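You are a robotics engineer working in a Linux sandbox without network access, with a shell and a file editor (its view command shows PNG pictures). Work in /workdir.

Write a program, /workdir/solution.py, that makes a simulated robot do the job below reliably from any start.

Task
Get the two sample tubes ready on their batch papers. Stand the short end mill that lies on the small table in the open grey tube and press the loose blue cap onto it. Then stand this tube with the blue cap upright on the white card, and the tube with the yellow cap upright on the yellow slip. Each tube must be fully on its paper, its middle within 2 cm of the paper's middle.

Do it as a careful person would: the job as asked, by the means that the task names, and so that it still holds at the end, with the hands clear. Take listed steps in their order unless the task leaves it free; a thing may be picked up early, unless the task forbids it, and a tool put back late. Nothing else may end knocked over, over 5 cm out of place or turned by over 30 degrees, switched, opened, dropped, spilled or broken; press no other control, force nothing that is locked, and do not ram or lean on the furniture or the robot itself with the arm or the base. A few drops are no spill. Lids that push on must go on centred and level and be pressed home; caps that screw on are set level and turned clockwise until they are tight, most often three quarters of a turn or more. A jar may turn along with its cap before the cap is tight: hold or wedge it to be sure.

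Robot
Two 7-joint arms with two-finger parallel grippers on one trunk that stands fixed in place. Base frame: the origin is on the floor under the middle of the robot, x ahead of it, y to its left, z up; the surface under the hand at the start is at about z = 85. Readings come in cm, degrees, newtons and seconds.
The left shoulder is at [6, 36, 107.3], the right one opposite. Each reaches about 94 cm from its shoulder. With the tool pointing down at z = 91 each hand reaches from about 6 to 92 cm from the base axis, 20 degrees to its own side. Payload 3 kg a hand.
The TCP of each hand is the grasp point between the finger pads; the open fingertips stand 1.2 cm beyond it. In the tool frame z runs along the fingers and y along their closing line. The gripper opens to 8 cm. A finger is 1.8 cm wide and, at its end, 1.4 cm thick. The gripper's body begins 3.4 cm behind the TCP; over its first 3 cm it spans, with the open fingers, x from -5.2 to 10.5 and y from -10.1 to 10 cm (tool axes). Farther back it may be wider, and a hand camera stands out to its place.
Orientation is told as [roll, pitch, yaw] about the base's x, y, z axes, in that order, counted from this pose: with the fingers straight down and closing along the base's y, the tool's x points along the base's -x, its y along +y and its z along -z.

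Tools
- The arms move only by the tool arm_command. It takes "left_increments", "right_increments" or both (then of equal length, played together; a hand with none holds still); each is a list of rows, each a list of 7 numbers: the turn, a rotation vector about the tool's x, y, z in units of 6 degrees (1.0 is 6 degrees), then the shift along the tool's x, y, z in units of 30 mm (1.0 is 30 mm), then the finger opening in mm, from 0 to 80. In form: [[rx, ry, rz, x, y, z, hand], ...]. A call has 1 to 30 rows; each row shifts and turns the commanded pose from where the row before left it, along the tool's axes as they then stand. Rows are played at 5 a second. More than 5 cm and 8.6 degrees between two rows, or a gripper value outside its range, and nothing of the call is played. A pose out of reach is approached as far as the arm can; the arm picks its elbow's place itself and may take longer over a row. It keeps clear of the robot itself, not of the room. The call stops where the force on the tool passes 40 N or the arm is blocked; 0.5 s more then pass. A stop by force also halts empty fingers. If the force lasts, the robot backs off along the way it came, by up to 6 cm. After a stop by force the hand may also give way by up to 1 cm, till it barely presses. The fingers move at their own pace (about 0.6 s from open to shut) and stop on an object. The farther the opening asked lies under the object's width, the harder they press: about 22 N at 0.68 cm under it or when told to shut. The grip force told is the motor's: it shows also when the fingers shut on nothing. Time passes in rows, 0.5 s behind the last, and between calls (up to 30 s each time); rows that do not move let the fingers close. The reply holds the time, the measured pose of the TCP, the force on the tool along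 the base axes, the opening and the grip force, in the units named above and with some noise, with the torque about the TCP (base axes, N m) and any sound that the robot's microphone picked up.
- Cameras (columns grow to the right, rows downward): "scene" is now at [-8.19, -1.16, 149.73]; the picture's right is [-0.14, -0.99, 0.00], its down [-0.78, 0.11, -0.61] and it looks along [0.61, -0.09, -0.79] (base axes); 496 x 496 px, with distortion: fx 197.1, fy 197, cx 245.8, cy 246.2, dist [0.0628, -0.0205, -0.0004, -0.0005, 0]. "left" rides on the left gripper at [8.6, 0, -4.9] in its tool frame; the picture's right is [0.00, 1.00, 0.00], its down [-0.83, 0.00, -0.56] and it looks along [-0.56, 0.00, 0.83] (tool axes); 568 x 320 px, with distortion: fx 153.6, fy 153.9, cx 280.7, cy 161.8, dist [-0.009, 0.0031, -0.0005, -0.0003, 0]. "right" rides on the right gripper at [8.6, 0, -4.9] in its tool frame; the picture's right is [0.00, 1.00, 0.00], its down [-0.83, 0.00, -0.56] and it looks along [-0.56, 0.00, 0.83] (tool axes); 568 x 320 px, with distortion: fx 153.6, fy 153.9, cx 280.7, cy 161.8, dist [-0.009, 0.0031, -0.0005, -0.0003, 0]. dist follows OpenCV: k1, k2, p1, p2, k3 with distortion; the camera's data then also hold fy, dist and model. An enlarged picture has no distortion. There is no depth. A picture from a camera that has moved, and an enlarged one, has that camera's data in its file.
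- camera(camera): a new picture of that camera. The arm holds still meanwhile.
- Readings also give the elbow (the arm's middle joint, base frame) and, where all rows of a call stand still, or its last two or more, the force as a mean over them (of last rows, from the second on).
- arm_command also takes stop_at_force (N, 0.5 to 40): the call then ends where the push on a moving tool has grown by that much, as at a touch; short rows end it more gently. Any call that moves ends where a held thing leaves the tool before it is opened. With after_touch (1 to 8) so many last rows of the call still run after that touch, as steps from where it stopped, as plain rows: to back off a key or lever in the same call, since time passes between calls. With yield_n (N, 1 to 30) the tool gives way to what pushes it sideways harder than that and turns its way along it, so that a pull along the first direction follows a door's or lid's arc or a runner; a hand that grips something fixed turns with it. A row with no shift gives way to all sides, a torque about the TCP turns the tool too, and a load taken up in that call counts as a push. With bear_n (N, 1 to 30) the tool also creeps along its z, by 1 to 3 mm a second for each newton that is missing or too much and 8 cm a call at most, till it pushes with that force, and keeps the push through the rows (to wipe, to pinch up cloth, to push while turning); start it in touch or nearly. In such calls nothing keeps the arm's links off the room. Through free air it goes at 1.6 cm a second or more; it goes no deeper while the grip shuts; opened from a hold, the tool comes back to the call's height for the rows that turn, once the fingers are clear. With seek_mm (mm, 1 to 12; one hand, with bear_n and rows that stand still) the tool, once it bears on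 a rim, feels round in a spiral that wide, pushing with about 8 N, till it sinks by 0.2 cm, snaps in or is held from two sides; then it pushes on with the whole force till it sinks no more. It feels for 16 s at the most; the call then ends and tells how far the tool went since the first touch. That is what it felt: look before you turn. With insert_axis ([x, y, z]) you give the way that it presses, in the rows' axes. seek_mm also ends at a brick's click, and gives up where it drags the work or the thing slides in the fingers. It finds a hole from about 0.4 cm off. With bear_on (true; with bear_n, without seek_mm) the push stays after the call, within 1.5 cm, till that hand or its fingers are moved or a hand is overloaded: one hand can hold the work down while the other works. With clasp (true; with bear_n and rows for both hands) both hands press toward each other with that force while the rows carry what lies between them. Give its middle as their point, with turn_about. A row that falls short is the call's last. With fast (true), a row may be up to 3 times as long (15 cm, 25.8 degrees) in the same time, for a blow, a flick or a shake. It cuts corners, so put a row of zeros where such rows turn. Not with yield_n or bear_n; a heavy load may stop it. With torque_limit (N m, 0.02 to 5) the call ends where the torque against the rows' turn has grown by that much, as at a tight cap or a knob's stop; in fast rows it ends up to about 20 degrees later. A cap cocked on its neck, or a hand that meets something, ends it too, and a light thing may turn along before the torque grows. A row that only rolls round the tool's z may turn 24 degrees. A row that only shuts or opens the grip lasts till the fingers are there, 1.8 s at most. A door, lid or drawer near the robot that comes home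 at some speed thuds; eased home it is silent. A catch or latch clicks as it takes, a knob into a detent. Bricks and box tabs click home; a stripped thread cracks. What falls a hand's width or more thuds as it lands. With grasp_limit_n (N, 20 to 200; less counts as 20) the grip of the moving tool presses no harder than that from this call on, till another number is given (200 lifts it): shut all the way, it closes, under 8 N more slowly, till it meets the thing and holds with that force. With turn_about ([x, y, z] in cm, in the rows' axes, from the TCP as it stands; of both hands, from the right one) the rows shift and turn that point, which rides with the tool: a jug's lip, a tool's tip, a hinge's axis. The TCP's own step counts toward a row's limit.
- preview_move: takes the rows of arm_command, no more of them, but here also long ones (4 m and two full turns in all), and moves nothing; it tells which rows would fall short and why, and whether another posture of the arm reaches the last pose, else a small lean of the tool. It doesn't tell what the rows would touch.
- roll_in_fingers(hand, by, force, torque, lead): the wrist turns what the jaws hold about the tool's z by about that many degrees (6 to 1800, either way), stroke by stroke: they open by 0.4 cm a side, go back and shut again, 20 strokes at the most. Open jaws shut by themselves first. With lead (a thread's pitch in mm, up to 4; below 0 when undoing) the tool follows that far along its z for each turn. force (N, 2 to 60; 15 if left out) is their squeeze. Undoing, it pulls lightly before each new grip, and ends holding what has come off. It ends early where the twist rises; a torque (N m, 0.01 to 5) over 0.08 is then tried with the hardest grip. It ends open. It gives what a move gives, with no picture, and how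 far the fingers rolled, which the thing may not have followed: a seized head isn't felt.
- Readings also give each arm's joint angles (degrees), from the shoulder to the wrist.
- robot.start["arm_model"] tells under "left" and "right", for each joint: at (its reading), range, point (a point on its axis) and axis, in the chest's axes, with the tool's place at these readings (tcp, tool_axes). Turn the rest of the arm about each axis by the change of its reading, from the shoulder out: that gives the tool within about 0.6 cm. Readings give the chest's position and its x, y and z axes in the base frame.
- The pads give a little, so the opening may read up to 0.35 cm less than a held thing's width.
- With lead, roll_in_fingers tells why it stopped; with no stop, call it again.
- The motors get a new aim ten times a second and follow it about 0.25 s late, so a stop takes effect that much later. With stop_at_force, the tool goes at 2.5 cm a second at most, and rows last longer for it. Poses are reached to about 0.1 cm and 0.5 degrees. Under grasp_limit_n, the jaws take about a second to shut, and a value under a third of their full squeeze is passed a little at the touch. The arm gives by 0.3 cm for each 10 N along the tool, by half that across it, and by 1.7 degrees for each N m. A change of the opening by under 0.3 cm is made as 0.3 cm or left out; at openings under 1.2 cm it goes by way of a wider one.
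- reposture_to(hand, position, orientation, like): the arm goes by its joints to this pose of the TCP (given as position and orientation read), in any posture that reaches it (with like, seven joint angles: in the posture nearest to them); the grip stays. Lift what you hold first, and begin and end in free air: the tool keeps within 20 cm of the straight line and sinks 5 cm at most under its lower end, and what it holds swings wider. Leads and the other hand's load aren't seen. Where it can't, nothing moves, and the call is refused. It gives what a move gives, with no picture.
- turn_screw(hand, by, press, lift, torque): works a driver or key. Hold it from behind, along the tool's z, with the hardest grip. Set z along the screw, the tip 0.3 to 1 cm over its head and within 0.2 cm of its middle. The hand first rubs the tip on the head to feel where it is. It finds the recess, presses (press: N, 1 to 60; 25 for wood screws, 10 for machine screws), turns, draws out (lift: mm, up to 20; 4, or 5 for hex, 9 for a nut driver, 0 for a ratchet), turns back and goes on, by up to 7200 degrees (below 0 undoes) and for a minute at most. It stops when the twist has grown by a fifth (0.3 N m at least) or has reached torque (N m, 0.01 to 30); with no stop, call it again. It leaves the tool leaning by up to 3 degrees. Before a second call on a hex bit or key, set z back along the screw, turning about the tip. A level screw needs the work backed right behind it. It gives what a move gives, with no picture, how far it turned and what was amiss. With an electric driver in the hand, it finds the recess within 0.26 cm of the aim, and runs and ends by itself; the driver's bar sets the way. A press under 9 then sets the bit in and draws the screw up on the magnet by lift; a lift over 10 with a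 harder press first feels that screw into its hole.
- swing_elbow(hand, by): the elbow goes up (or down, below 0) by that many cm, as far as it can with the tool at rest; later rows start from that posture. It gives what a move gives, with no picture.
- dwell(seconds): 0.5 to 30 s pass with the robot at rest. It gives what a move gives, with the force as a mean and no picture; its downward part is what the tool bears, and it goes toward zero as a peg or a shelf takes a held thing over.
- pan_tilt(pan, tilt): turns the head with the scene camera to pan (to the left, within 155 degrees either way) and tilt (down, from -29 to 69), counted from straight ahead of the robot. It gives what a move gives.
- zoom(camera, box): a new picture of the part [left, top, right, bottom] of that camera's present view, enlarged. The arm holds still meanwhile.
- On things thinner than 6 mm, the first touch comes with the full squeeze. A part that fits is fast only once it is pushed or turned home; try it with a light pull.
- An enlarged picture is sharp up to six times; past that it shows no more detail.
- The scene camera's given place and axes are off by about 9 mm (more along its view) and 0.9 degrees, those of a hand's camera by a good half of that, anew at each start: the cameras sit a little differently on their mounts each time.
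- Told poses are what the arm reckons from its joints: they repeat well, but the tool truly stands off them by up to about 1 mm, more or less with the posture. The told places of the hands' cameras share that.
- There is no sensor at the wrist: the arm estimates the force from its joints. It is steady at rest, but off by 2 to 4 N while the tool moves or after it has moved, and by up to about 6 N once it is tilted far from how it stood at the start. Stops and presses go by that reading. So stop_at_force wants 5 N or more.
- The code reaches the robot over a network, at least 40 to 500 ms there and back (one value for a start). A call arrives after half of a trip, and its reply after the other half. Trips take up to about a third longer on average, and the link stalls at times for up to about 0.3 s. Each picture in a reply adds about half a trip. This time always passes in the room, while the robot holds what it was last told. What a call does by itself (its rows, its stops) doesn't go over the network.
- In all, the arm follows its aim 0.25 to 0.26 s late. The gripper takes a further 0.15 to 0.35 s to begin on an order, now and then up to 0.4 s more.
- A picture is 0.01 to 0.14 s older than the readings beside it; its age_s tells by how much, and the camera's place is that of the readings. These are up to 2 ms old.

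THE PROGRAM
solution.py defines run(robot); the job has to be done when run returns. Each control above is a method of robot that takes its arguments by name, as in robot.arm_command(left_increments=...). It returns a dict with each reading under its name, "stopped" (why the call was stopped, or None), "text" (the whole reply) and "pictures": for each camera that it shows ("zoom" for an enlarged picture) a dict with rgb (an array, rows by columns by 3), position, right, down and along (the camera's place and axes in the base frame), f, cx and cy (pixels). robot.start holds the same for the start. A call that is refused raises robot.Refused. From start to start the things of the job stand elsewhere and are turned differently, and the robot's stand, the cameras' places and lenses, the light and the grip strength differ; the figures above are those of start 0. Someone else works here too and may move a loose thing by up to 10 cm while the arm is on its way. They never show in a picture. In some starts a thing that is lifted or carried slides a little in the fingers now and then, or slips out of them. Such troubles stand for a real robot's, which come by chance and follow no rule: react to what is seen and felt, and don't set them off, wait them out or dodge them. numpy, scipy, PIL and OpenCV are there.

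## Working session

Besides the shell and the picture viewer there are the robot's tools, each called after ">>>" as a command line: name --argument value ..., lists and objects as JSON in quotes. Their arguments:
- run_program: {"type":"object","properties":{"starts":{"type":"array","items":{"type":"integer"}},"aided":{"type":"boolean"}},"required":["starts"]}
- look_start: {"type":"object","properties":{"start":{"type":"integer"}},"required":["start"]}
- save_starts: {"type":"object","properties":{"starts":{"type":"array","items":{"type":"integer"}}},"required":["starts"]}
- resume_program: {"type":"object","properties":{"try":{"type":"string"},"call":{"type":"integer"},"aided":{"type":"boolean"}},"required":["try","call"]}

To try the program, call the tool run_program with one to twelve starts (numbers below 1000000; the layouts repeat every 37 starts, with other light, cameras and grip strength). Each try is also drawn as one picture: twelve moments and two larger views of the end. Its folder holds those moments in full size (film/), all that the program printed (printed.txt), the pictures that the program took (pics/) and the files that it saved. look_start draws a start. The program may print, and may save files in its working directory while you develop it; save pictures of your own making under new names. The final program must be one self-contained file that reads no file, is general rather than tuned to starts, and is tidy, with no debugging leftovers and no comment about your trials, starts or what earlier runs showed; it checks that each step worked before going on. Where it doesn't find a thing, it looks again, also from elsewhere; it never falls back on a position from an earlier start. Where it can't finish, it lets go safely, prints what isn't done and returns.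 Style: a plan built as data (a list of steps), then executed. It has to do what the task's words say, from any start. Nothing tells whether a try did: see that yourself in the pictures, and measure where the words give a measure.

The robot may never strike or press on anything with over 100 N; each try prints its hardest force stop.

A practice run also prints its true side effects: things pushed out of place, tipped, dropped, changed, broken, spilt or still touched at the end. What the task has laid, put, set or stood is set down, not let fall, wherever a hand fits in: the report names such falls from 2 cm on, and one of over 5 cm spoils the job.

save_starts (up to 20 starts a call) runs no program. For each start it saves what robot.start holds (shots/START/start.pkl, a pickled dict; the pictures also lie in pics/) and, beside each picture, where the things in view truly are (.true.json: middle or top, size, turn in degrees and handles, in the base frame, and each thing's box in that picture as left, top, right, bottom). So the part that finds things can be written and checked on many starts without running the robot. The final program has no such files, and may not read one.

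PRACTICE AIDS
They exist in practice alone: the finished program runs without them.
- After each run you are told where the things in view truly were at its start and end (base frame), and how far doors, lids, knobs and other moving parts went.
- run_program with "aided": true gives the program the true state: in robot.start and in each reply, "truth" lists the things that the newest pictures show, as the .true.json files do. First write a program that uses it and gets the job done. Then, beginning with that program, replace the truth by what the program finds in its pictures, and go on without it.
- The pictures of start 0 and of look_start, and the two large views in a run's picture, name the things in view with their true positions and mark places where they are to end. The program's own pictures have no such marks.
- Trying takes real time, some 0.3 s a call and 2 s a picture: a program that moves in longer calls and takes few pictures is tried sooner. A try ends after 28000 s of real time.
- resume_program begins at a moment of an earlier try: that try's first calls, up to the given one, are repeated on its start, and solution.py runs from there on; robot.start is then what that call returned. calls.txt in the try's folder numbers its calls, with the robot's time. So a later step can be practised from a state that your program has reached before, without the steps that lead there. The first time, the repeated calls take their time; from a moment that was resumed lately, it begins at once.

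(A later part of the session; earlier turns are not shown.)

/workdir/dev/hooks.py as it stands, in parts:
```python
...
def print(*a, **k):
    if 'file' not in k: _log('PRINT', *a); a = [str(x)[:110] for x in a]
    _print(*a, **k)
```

>>> run_program --starts '[200003,213467,300017,345678,411111,456790,523456,600001,678901,734567,812345,999331]'

```text
start 200003: the program ran to its end; ended at 354 s after 257 calls; force stops 0; side effects: none; picture: runs/035_start200003/film.png
truly, at the start (base frame, cm): short sample mill middle [56.5, 7.0, 85.5], turned 90.0 degrees; tube top [75.2, -15.1, 85.4], turned -35.0 degrees; short tool tube middle [75.2, -15.1, 89.7], turned -35.0 degrees; batch card middle [68.0, -24.0, 85.0], turned 90.0 degrees; short tool tube middle [25.8, 15.1, 89.7], turned -174.0 degrees; spent batch slip middle [66.0, 20.0, 85.0], its own corners [[69.8, 13.7, 85.0], [69.8, 26.3, 85.0], [62.2, 26.3, 85.0], [62.2, 13.6, 85.0]], 100% lying open; rubber stamp middle [50.0, -27.0, 88.9], turned 90.0 degrees; ink pad middle [33.0, -22.0, 85.8], turned 90.0 degrees; tube cap middle [54.0, -14.0, 85.7], turned 90.0 degrees; tube cap middle [25.8, 15.1, 94.0], turned -174.0 degrees; sample cup middle [30.0, 0.0, 88.0], turned 90.0 degrees; bottle cap middle [36.0, -68.0, 98.0], turned 90.0 degrees
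truly, at the end (base frame, cm): short sample mill middle [68.0, -24.2, 89.9], turned 163.0 degrees; tube top [68.0, -24.0, 85.4], turned -35.0 degrees; short tool tube middle [68.0, -24.0, 89.7], turned -35.0 degrees; batch card middle [68.0, -24.0, 85.0], turned 90.0 degrees; short tool tube middle [65.9, 19.9, 89.7], turned -171.0 degrees; spent batch slip middle [66.0, 20.0, 85.0], its own corners [[69.8, 13.6, 85.0], [69.8, 26.3, 85.0], [62.2, 26.3, 85.0], [62.2, 13.6, 85.0]], 100% lying open; tube cap middle [65.9, 19.9, 94.0], turned -171.0 degrees; rubber stamp middle [50.0, -27.0, 88.9], turned 90.0 degrees; tube cap middle [68.0, -24.0, 94.1], turned 104.0 degrees; ink pad middle [33.0, -22.0, 85.8], turned 90.0 degrees
setback: stopped in row 4 (right hand): the held thing left the tool; the commanded pose is now the measured one
all steps done

start 213467: the program ran to its end; ended at 413 s after 316 calls; force stops 0; side effects: none; picture: runs/035_start213467/film.png
truly, at the start (base frame, cm): short sample mill middle [61.4, 7.0, 85.5], turned 90.0 degrees; tube top [59.5, -6.5, 85.4], turned -111.0 degrees; short tool tube middle [59.5, -6.5, 89.7], turned -111.0 degrees; batch card middle [73.0, -24.0, 85.0], turned 90.0 degrees; short tool tube middle [44.0, 24.8, 89.7], turned -71.0 degrees; spent batch slip middle [71.0, 20.0, 85.0], its own corners [[74.8, 13.7, 85.0], [74.8, 26.4, 85.0], [67.2, 26.4, 85.0], [67.2, 13.7, 85.0]], 100% lying open; tube cap middle [44.0, 24.8, 94.0], turned -71.0 degrees; rubber stamp middle [55.0, -27.0, 88.9], turned 90.0 degrees; tube cap middle [59.0, -14.0, 85.7], turned 90.0 degrees; ink pad middle [38.0, -22.0, 85.8], turned 90.0 degrees; sample cup middle [35.0, 0.0, 88.0], turned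 90.0 degrees
truly, at the end (base frame, cm): short sample mill middle [73.1, -23.8, 89.9], turned -135.0 degrees; tube top [73.0, -23.9, 85.4], turned -113.0 degrees; short tool tube middle [73.0, -23.9, 89.7], turned -113.0 degrees; batch card middle [73.0, -24.0, 85.0], turned 90.0 degrees; short tool tube middle [71.0, 20.0, 89.7], turned -71.0 degrees; spent batch slip middle [71.0, 20.0, 85.0], its own corners [[74.8, 13.6, 85.0], [74.8, 26.3, 85.0], [67.2, 26.3, 85.0], [67.2, 13.6, 85.0]], 100% lying open; tube cap middle [71.0, 20.0, 94.0], turned -71.0 degrees; tube cap middle [73.0, -23.9, 94.1], turned 35.0 degrees; rubber stamp middle [55.0, -27.0, 88.9], turned 90.0 degrees; ink pad middle [38.0, -22.0, 85.8], turned 90.0 degrees
setback: the fingers did not close on the mill
setback: stopped in row 7 (right hand): the held thing left the tool; the commanded pose is now the measured one
all steps done

start 300017: the program ran to its end; ended at 295 s after 215 calls; force stops 0; side effects: none; picture: runs/035_start300017/film.png
truly, at the start (base frame, cm): short sample mill middle [56.4, 7.0, 85.5], turned 90.0 degrees; tube top [53.1, -5.4, 85.4], turned 94.0 degrees; short tool tube middle [53.1, -5.4, 89.7], turned 94.0 degrees; batch card middle [68.0, -24.0, 85.0], turned 90.0 degrees; short tool tube middle [38.3, 6.5, 89.7], turned 179.0 degrees; spent batch slip middle [66.0, 20.0, 85.0], its own corners [[69.8, 13.7, 85.0], [69.8, 26.4, 85.0], [62.2, 26.4, 85.0], [62.2, 13.7, 85.0]], 100% lying open; rubber stamp middle [50.0, -27.0, 88.9], turned 90.0 degrees; tube cap middle [54.0, -14.0, 85.7], turned 90.0 degrees; tube cap middle [38.3, 6.5, 94.0], turned 179.0 degrees; ink pad middle [33.0, -22.0, 85.8], turned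 90.0 degrees
truly, at the end (base frame, cm): short sample mill middle [67.9, -23.6, 89.9], turned -15.0 degrees; tube top [68.0, -23.9, 85.4], turned 96.0 degrees; short tool tube middle [68.0, -23.9, 89.7], turned 96.0 degrees; batch card middle [68.0, -24.0, 85.0], turned 90.0 degrees; short tool tube middle [65.9, 20.1, 89.7], turned 179.0 degrees; spent batch slip middle [66.0, 20.0, 85.0], its own corners [[69.8, 13.7, 85.0], [69.8, 26.4, 85.0], [62.2, 26.4, 85.0], [62.2, 13.7, 85.0]], 100% lying open; tube cap middle [65.9, 20.1, 94.0], turned 179.0 degrees; rubber stamp middle [50.0, -27.0, 88.9], turned 90.0 degrees; tube cap middle [68.0, -23.9, 94.1], turned 45.0 degrees; ink pad middle [33.0, -22.0, 85.8], turned 90.0 degrees
all steps done

start 345678: the program ran to its end; ended at 290 s after 204 calls; force stops 0; side effects: none; picture: runs/035_start345678/film.png
truly, at the start (base frame, cm): short sample mill middle [56.4, 2.0, 85.5], turned 90.0 degrees; tube top [44.4, -2.7, 85.4], turned -161.0 degrees; short tool tube middle [44.4, -2.7, 89.7], turned -161.0 degrees; batch card middle [68.0, -29.0, 85.0], turned 90.0 degrees; short tool tube middle [60.1, 19.5, 89.7], turned -175.0 degrees; spent batch slip middle [66.0, 15.0, 85.0], its own corners [[69.8, 8.7, 85.0], [69.8, 21.4, 85.0], [62.2, 21.4, 85.0], [62.2, 8.7, 85.0]], 100% lying open; tube cap middle [60.1, 19.5, 94.0], turned -175.0 degrees; rubber stamp middle [50.0, -32.0, 88.9], turned 90.0 degrees; tube cap middle [54.0, -19.0, 85.7], turned 90.0 degrees; ink pad middle [33.0, -27.0, 85.8], turned 90.0 degrees; sample cup middle [30.0, -5.0, 88.0], turned 90.0 degrees
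truly, at the end (base frame, cm): short sample mill middle [68.1, -28.9, 89.9], turned -2.0 degrees; tube top [68.1, -29.0, 85.4], turned -161.0 degrees; short tool tube middle [68.1, -29.0, 89.7], turned -161.0 degrees; batch card middle [68.0, -29.0, 85.0], turned 90.0 degrees; short tool tube middle [65.9, 15.0, 89.7], turned -175.0 degrees; spent batch slip middle [66.0, 15.0, 85.0], its own corners [[69.8, 8.7, 85.0], [69.8, 21.4, 85.0], [62.2, 21.4, 85.0], [62.2, 8.7, 85.0]], 100% lying open; tube cap middle [65.9, 15.0, 94.0], turned -175.0 degrees; tube cap middle [68.1, -29.0, 94.1], turned 135.0 degrees; rubber stamp middle [50.0, -32.0, 88.9], turned 90.0 degrees; ink pad middle [33.0, -27.0, 85.8], turned 90.0 degrees
all steps done

start 411111: the program ran to its end; ended at 341 s after 221 calls; force stops 0; side effects: none; picture: runs/035_start411111/film.png
truly, at the start (base frame, cm): short sample mill middle [53.5, -7.0, 85.5], turned -90.0 degrees; tube top [35.1, 19.7, 85.4], turned 2.0 degrees; short tool tube middle [35.1, 19.7, 89.7], turned 2.0 degrees; batch card middle [42.0, 24.0, 85.0], turned -90.0 degrees; short tool tube middle [49.7, -30.4, 89.7], turned 153.0 degrees; spent batch slip middle [44.0, -20.0, 85.0], its own corners [[40.2, -13.7, 85.0], [40.2, -26.3, 85.0], [47.8, -26.3, 85.0], [47.8, -13.6, 85.0]], 100% lying open; rubber stamp middle [60.0, 27.0, 88.9], turned -90.0 degrees; tube cap middle [56.0, 14.0, 85.7], turned -90.0 degrees; tube cap middle [49.7, -30.4, 94.0], turned 153.0 degrees; ink pad middle [77.0, 22.0, 85.8], turned -90.0 degrees; emergency stop middle [45.3, 62.0, 113.0], slid to -0.0 (shut 0.0, open 0.8); sample cup middle [80.0, 0.0, 88.0], turned -90.0 degrees; park key middle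 [47.6, 66.0, 105.0], slid to -0.0 (shut 0.0, open 0.4)
truly, at the end (base frame, cm): short sample mill middle [41.5, 23.7, 89.9], turned 177.0 degrees; tube top [41.3, 23.9, 85.4], turned 7.0 degrees; short tool tube middle [41.3, 23.9, 89.7], turned 7.0 degrees; batch card middle [42.0, 24.0, 85.0], turned -90.0 degrees; short tool tube middle [43.8, -20.1, 89.7], turned 155.0 degrees; spent batch slip middle [44.0, -20.0, 85.0], its own corners [[40.2, -13.6, 85.0], [40.2, -26.3, 85.0], [47.8, -26.3, 85.0], [47.8, -13.6, 85.0]], 100% lying open; tube cap middle [43.8, -20.1, 94.0], turned 155.0 degrees; tube cap middle [41.3, 23.9, 94.1], turned -66.0 degrees; rubber stamp middle [60.0, 27.0, 88.9], turned -90.0 degrees; emergency stop middle [45.3, 62.0, 113.0], slid to -0.0 (shut 0.0, open 0.8); ink pad middle [77.0, 22.0, 85.8], turned -90.0 degrees; park key middle [47.6, 66.0, 105.0], slid to -0.0 (shut 0.0, open 0.4)
truly, parts that move: emergency stop slides from 0 (shut) to 8 (open) mm: -0 at the start, -0 to -0 on the way, -0 at the end; park key slides from 0 (shut) to 4 (open) mm: -0 at the start, -0 to -0 on the way, -0 at the end; clamp switch turns from 0 (shut) to 60 (open) degrees: 0 at the start, 0 to 0 on the way, 0 at the end; reference key slides from 0 (shut) to 4 (open) mm: -0 at the start, -0 to -0 on the way, -0 at the end
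setback: stopped in row 5 (right hand): the held thing left the tool; the commanded pose is now the measured one
all steps done

start 456790: the program ran to its end; ended at 491 s after 306 calls; force stops 0; side effects: none; picture: runs/035_start456790/film.png
truly, at the start (base frame, cm): short sample mill middle [53.5, -7.0, 85.5], turned -90.0 degrees; tube top [49.8, -12.6, 85.4], turned -165.0 degrees; short tool tube middle [49.8, -12.6, 89.7], turned -165.0 degrees; batch card middle [42.0, 24.0, 85.0], turned -90.0 degrees; short tool tube middle [80.7, -12.2, 89.7], turned 127.0 degrees; spent batch slip middle [44.0, -20.0, 85.0], its own corners [[40.2, -13.7, 85.0], [40.2, -26.4, 85.0], [47.8, -26.4, 85.0], [47.8, -13.7, 85.0]], 100% lying open; rubber stamp middle [60.0, 27.0, 88.9], turned -90.0 degrees; tube cap middle [56.0, 14.0, 85.7], turned -90.0 degrees; tube cap middle [80.7, -12.2, 94.0], turned 127.0 degrees; ink pad middle [77.0, 22.0, 85.8], turned -90.0 degrees; emergency stop middle [45.3, 62.0, 113.0], slid to -0.0 (shut 0.0, open 0.8); sample cup middle [80.0, 0.0, 88.0], turned -90.0 degrees
truly, at the end (base frame, cm): short sample mill middle [41.8, 23.8, 89.9], turned -178.0 degrees; tube top [41.9, 23.9, 85.4], turned -179.0 degrees; short tool tube middle [41.9, 23.9, 89.7], turned -179.0 degrees; batch card middle [42.0, 24.0, 85.0], turned -90.0 degrees; short tool tube middle [44.1, -19.7, 89.7], turned 127.0 degrees; spent batch slip middle [44.0, -20.0, 85.0], its own corners [[40.2, -13.7, 85.0], [40.2, -26.4, 85.0], [47.8, -26.3, 85.0], [47.8, -13.6, 85.0]], 100% lying open; tube cap middle [44.1, -19.7, 94.0], turned 127.0 degrees; tube cap middle [41.9, 23.9, 94.1], turned -92.0 degrees; rubber stamp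 middle [60.0, 27.0, 88.9], turned -90.0 degrees; emergency stop middle [45.3, 62.0, 113.0], slid to -0.0 (shut 0.0, open 0.8); ink pad middle [77.0, 22.0, 85.8], turned -90.0 degrees; park key middle [47.7, 66.0, 105.0], slid to -0.0 (shut 0.0, open 0.4)
truly, parts that move: emergency stop slides from 0 (shut) to 8 (open) mm: -0 at the start, -0 to -0 on the way, -0 at the end; park key slides from 0 (shut) to 4 (open) mm: -0 at the start, -0 to -0 on the way, -0 at the end; clamp switch turns from 0 (shut) to 60 (open) degrees: 0 at the start, 0 to 0 on the way, 0 at the end
setback: stopped in row 22 (right hand): the held thing left the tool; the commanded pose is now the measured one
all steps done

start 523456: the program ran to its end; ended at 864 s after 535 calls; force stops 0; side effects: none; picture: runs/035_start523456/film.png
truly, at the start (base frame, cm): short sample mill middle [56.5, -3.0, 85.5], turned 90.0 degrees; tube top [48.8, -19.5, 85.4], turned 121.0 degrees; short tool tube middle [48.8, -19.5, 89.7], turned 121.0 degrees; batch card middle [68.0, -34.0, 85.0], turned 90.0 degrees; short tool tube middle [53.7, 9.7, 89.7], turned 94.0 degrees; spent batch slip middle [66.0, 10.0, 85.0], its own corners [[69.8, 3.7, 85.0], [69.8, 16.4, 85.0], [62.2, 16.4, 85.0], [62.2, 3.7, 85.0]], 100% lying open; tube cap middle [53.7, 9.7, 94.0], turned 94.0 degrees; rubber stamp middle [50.0, -37.0, 88.9], turned 90.0 degrees; ink pad middle [33.0, -32.0, 85.8], turned 90.0 degrees; tube cap middle [54.0, -24.0, 85.7], turned 90.0 degrees; sample cup middle [30.0, -10.0, 88.0], turned 90.0 degrees
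truly, at the end (base frame, cm): short sample mill middle [68.0, -34.1, 89.9], turned 131.0 degrees; tube top [68.1, -33.9, 85.4], turned 122.0 degrees; short tool tube middle [68.1, -33.9, 89.7], turned 122.0 degrees; batch card middle [68.0, -34.0, 85.0], turned 90.0 degrees; short tool tube middle [66.1, 10.1, 89.7], turned 94.0 degrees; spent batch slip middle [66.0, 10.0, 85.0], its own corners [[69.8, 3.7, 85.0], [69.8, 16.4, 85.0], [62.2, 16.4, 85.0], [62.2, 3.7, 85.0]], 100% lying open; tube cap middle [66.1, 10.1, 94.0], turned 94.0 degrees; rubber stamp middle [50.0, -37.0, 88.9], turned 90.0 degrees; tube cap middle [68.1, -33.9, 94.1], turned 105.0 degrees; ink pad middle [33.0, -32.0, 85.8], turned 90.0 degrees
truly, parts that move: emergency stop slides from 0 (shut) to 8 (open) mm: -0 at the start, -0 to -0 on the way, -0 at the end
setback: the fingers did not close on the mill
setback: the cap did not go over the rim
all steps done

start 600001: the program ran to its end; ended at 363 s after 232 calls; force stops 0; side effects: none; picture: runs/035_start600001/film.png
truly, at the start (base frame, cm): short sample mill middle [53.5, -7.0, 85.5], turned -90.0 degrees; tube top [44.9, -4.3, 85.4], turned 84.0 degrees; short tool tube middle [44.9, -4.3, 89.7], turned 84.0 degrees; batch card middle [42.0, 24.0, 85.0], turned -90.0 degrees; short tool tube middle [69.2, -1.7, 89.7], turned 20.0 degrees; spent batch slip middle [44.0, -20.0, 85.0], its own corners [[40.2, -13.7, 85.0], [40.2, -26.4, 85.0], [47.8, -26.4, 85.0], [47.8, -13.7, 85.0]], 100% lying open; rubber stamp middle [60.0, 27.0, 88.9], turned -90.0 degrees; ink pad middle [77.0, 22.0, 85.8], turned -90.0 degrees; tube cap middle [56.0, 14.0, 85.7], turned -90.0 degrees;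 tube cap middle [69.2, -1.7, 94.0], turned 20.0 degrees; sample cup middle [80.0, 0.0, 88.0], turned -90.0 degrees
truly, at the end (base frame, cm): short sample mill middle [42.1, 24.2, 89.9], turned 169.0 degrees; tube top [42.0, 24.0, 85.4], turned 85.0 degrees; short tool tube middle [42.0, 24.0, 89.7], turned 85.0 degrees; batch card middle [42.0, 24.0, 85.0], turned -90.0 degrees; short tool tube middle [44.1, -20.0, 89.7], turned 20.0 degrees; spent batch slip middle [44.0, -20.0, 85.0], its own corners [[40.2, -13.7, 85.0], [40.2, -26.4, 85.0], [47.8, -26.4, 85.0], [47.8, -13.7, 85.0]], 100% lying open; tube cap middle [44.1, -20.0, 94.0], turned 20.0 degrees; tube cap middle [42.0, 24.0, 94.1], turned -89.0 degrees; rubber stamp middle [60.0, 27.0, 88.9], turned -90.0 degrees; emergency stop middle [45.3, 62.0, 113.0], slid to -0.0 (shut 0.0, open 0.8); ink pad middle [77.0, 22.0, 85.8], turned -90.0 degrees; park key middle [47.7, 66.0, 105.0], slid to -0.0 (shut 0.0, open 0.4)
truly, parts that move: park key slides from 0 (shut) to 4 (open) mm: -0 at the start, -0 to -0 on the way, -0 at the end; clamp switch turns from 0 (shut) to 60 (open) degrees: 0 at the start, 0 to 0 on the way, 0 at the end; emergency stop slides from 0 (shut) to 8 (open) mm: -0 at the start, -0 to -0 on the way, -0 at the end
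all steps done

start 678901: the program ran to its end; ended at 331 s after 232 calls; force stops 0; side effects: none; picture: runs/035_start678901/film.png
truly, at the start (base frame, cm): short sample mill middle [53.5, -7.0, 85.5], turned -90.0 degrees; tube top [49.8, -12.6, 85.4], turned -165.0 degrees; short tool tube middle [49.8, -12.6, 89.7], turned -165.0 degrees; batch card middle [42.0, 24.0, 85.0], turned -90.0 degrees; short tool tube middle [80.7, -12.2, 89.7], turned 127.0 degrees; spent batch slip middle [44.0, -20.0, 85.0], its own corners [[40.2, -13.7, 85.0], [40.2, -26.4, 85.0], [47.8, -26.4, 85.0], [47.8, -13.7, 85.0]], 100% lying open; rubber stamp middle [60.0, 27.0, 88.9], turned -90.0 degrees; ink pad middle [77.0, 22.0, 85.8], turned -90.0 degrees; tube cap middle [56.0, 14.0, 85.7], turned -90.0 degrees; sample cup middle [80.0, 0.0, 88.0], turned -90.0 degrees; tube cap middle [80.7, -12.2, 94.0], turned 127.0 degrees
truly, at the end (base frame, cm): short sample mill middle [42.0, 24.0, 89.9], turned -176.0 degrees; tube top [42.0, 24.0, 85.4], turned -165.0 degrees; short tool tube middle [42.0, 24.0, 89.7], turned -165.0 degrees; batch card middle [42.0, 24.0, 85.0], turned -90.0 degrees; short tool tube middle [43.9, -20.1, 89.7], turned 129.0 degrees; spent batch slip middle [44.0, -20.0, 85.0], its own corners [[40.2, -13.6, 85.0], [40.2, -26.3, 85.0], [47.8, -26.4, 85.0], [47.8, -13.7, 85.0]], 100% lying open; tube cap middle [43.9, -20.1, 94.0], turned 129.0 degrees; tube cap middle [42.0, 24.0, 94.1], turned -89.0 degrees; rubber stamp middle [60.0, 27.0, 88.9], turned -90.0 degrees; emergency stop middle [45.3, 62.0, 113.0], slid to -0.0 (shut 0.0, open 0.8); ink pad middle [77.0, 22.0, 85.8], turned -90.0 degrees; park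 key middle [47.7, 66.0, 105.0], slid to -0.0 (shut 0.0, open 0.4)
truly, parts that move: clamp switch turns from 0 (shut) to 60 (open) degrees: 0 at the start, 0 to 0 on the way, 0 at the end; emergency stop slides from 0 (shut) to 8 (open) mm: -0 at the start, -0 to -0 on the way, -0 at the end; park key slides from 0 (shut) to 4 (open) mm: -0 at the start, -0 to -0 on the way, -0 at the end
all steps done

start 734567: the program ran to its end; ended at 339 s after 230 calls; force stops 0; side effects: none; picture: runs/035_start734567/film.png
truly, at the start (base frame, cm): short sample mill middle [66.5, 2.0, 85.5], turned 90.0 degrees; tube top [51.5, -12.9, 85.4], turned -173.0 degrees; short tool tube middle [51.5, -12.9, 89.7], turned -173.0 degrees; batch card middle [78.0, -29.0, 85.0], turned 90.0 degrees; short tool tube middle [61.5, 24.0, 89.7], turned 169.0 degrees; spent batch slip middle [76.0, 15.0, 85.0], its own corners [[79.8, 8.7, 85.0], [79.8, 21.3, 85.0], [72.2, 21.3, 85.0], [72.2, 8.6, 85.0]], 100% lying open; tube cap middle [61.5, 24.0, 94.0], turned 169.0 degrees; rubber stamp middle [60.0, -32.0, 88.9], turned 90.0 degrees; tube cap middle [64.0, -19.0, 85.7], turned 90.0 degrees; ink pad middle [43.0, -27.0, 85.8], turned 90.0 degrees; sample cup middle [40.0, -5.0, 88.0], turned 90.0 degrees
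truly, at the end (base frame, cm): short sample mill middle [77.9, -29.1, 89.9], turned -135.0 degrees; tube top [77.9, -29.0, 85.4], turned -173.0 degrees; short tool tube middle [77.9, -29.0, 89.7], turned -173.0 degrees; batch card middle [78.0, -29.0, 85.0], turned 90.0 degrees; short tool tube middle [76.0, 15.0, 89.7], turned 169.0 degrees; spent batch slip middle [76.0, 15.0, 85.0], its own corners [[79.8, 8.7, 85.0], [79.8, 21.3, 85.0], [72.2, 21.4, 85.0], [72.2, 8.7, 85.0]], 100% lying open; rubber stamp middle [60.0, -32.0, 88.9], turned 90.0 degrees; tube cap middle [76.0, 15.0, 94.0], turned 169.0 degrees; tube cap middle [77.9, -29.0, 94.1], turned 31.0 degrees; ink pad middle [43.0, -27.0, 85.8], turned 90.0 degrees; sample cup middle [40.0, -5.0, 88.0], turned 90.0 degrees
truly, parts that move: emergency stop slides from 0 (shut) to 8 (open) mm: -0 at the start, -0 to -0 on the way, -0 at the end
setback: the fingers did not close on the mill
all steps done

start 812345: the program ran to its end; ended at 327 s after 241 calls; force stops 0; side effects: none; picture: runs/035_start812345/film.png
truly, at the start (base frame, cm): short sample mill middle [61.5, 7.0, 85.5], turned 90.0 degrees; tube top [80.4, -3.3, 85.4], turned 113.0 degrees; short tool tube middle [80.4, -3.3, 89.7], turned 113.0 degrees; batch card middle [73.0, -24.0, 85.0], turned 90.0 degrees; short tool tube middle [52.8, 7.3, 89.7], turned 177.0 degrees; spent batch slip middle [71.0, 20.0, 85.0], its own corners [[74.8, 13.7, 85.0], [74.8, 26.3, 85.0], [67.2, 26.3, 85.0], [67.2, 13.6, 85.0]], 100% lying open; rubber stamp middle [55.0, -27.0, 88.9], turned 90.0 degrees; tube cap middle [52.8, 7.3, 94.0], turned 177.0 degrees; tube cap middle [59.0, -14.0, 85.7], turned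 90.0 degrees; ink pad middle [38.0, -22.0, 85.8], turned 90.0 degrees; emergency stop middle [69.7, -62.0, 113.0], slid to -0.0 (shut 0.0, open 0.8); bottle cap middle [41.0, -68.0, 98.0], turned 90.0 degrees
truly, at the end (base frame, cm): short sample mill middle [73.0, -24.0, 89.9], turned -2.0 degrees; tube top [73.0, -24.0, 85.4], turned 122.0 degrees; short tool tube middle [73.0, -24.0, 89.7], turned 122.0 degrees; batch card middle [73.0, -24.0, 85.0], turned 90.0 degrees; short tool tube middle [70.8, 19.9, 89.7], turned 176.0 degrees; spent batch slip middle [71.0, 20.0, 85.0], its own corners [[74.8, 13.6, 85.0], [74.8, 26.3, 85.0], [67.2, 26.3, 85.0], [67.2, 13.6, 85.0]], 100% lying open; tube cap middle [70.8, 19.9, 94.0], turned 176.0 degrees; tube cap middle [73.0, -24.0, 94.1], turned 112.0 degrees; rubber stamp middle [55.0, -27.0, 88.9], turned 90.0 degrees; ink pad middle [38.0, -22.0, 85.8], turned 90.0 degrees
truly, parts that move: emergency stop slides from 0 (shut) to 8 (open) mm: -0 at the start, -0 to -0 on the way, -0 at the end
all steps done

start 999331: the program ran to its end; ended at 298 s after 221 calls; force stops 0; side effects: none; picture: runs/035_start999331/film.png
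truly, at the start (base frame, cm): short sample mill middle [56.4, 2.0, 85.5], turned 90.0 degrees; tube top [76.4, -11.2, 85.4], turned 117.0 degrees; short tool tube middle [76.4, -11.2, 89.7], turned 117.0 degrees; batch card middle [68.0, -29.0, 85.0], turned 90.0 degrees; short tool tube middle [41.6, 26.0, 89.7], turned 103.0 degrees; spent batch slip middle [66.0, 15.0, 85.0], its own corners [[69.8, 8.7, 85.0], [69.8, 21.4, 85.0], [62.2, 21.4, 85.0], [62.2, 8.7, 85.0]], 100% lying open; rubber stamp middle [50.0, -32.0, 88.9], turned 90.0 degrees; tube cap middle [54.0, -19.0, 85.7], turned 90.0 degrees; tube cap middle [41.6, 26.0, 94.0], turned 103.0 degrees; ink pad middle [33.0, -27.0, 85.8], turned 90.0 degrees; emergency stop middle [64.7, -67.0, 113.0], slid to -0.0 (shut 0.0, open 0.8); sample cup middle [30.0, -5.0, 88.0], turned 90.0 degrees
truly, at the end (base frame, cm): short sample mill middle [67.9, -29.1, 89.9], turned 167.0 degrees; tube top [68.0, -29.0, 85.4], turned 117.0 degrees; short tool tube middle [68.0, -29.0, 89.7], turned 117.0 degrees; batch card middle [68.0, -29.0, 85.0], turned 90.0 degrees; short tool tube middle [65.9, 15.1, 89.7], turned 103.0 degrees; spent batch slip middle [66.0, 15.0, 85.0], its own corners [[69.8, 8.7, 85.0], [69.8, 21.4, 85.0], [62.2, 21.4, 85.0], [62.2, 8.7, 85.0]], 100% lying open; tube cap middle [65.9, 15.1, 94.0], turned 103.0 degrees; tube cap middle [68.0, -29.0, 94.1], turned 106.0 degrees; rubber stamp middle [50.0, -32.0, 88.9], turned 90.0 degrees; ink pad middle [33.0, -27.0, 85.8], turned 90.0 degrees
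truly, parts that move: emergency stop slides from 0 (shut) to 8 (open) mm: -0 at the start, -0 to -0 on the way, -0 at the end
all steps done
```

```bash
cd /workdir && for d in runs/035_*; do cmp -s $d/solution.py solution.py || echo DIFF $d; done
cat runs/035_*/printed.txt | sed -E 's/stopped in row [0-9]+ \((left|right) hand\): //' | cut -c1-60 | sort | uniq -c
for p in "left the tool" "did not close" "over the rim" "not where" "setback"; do echo "$p: $(grep -l "$p" runs/035_*/printed.txt | wc -l) tries"; done
```

```text
     12 all steps done
      1 setback: the cap did not go over the rim
      3 setback: the fingers did not close on the mill
      4 setback: the held thing left the tool; the commanded pose is
left the tool: 4 tries
did not close: 3 tries
over the rim: 1 tries
not where: 0 tries
setback: 6 tries
```

```bash
cd /workdir && cmp solution.py dev/final_v3.py && echo identical && python3 -c "import ast;ast.parse(open('solution.py').read());print('parses')" && wc -l solution.py && grep -nE "open\(|truth|pickle|imwrite|\.save\(" solution.py | head
```

```text
identical
parses
1378 solution.py
```

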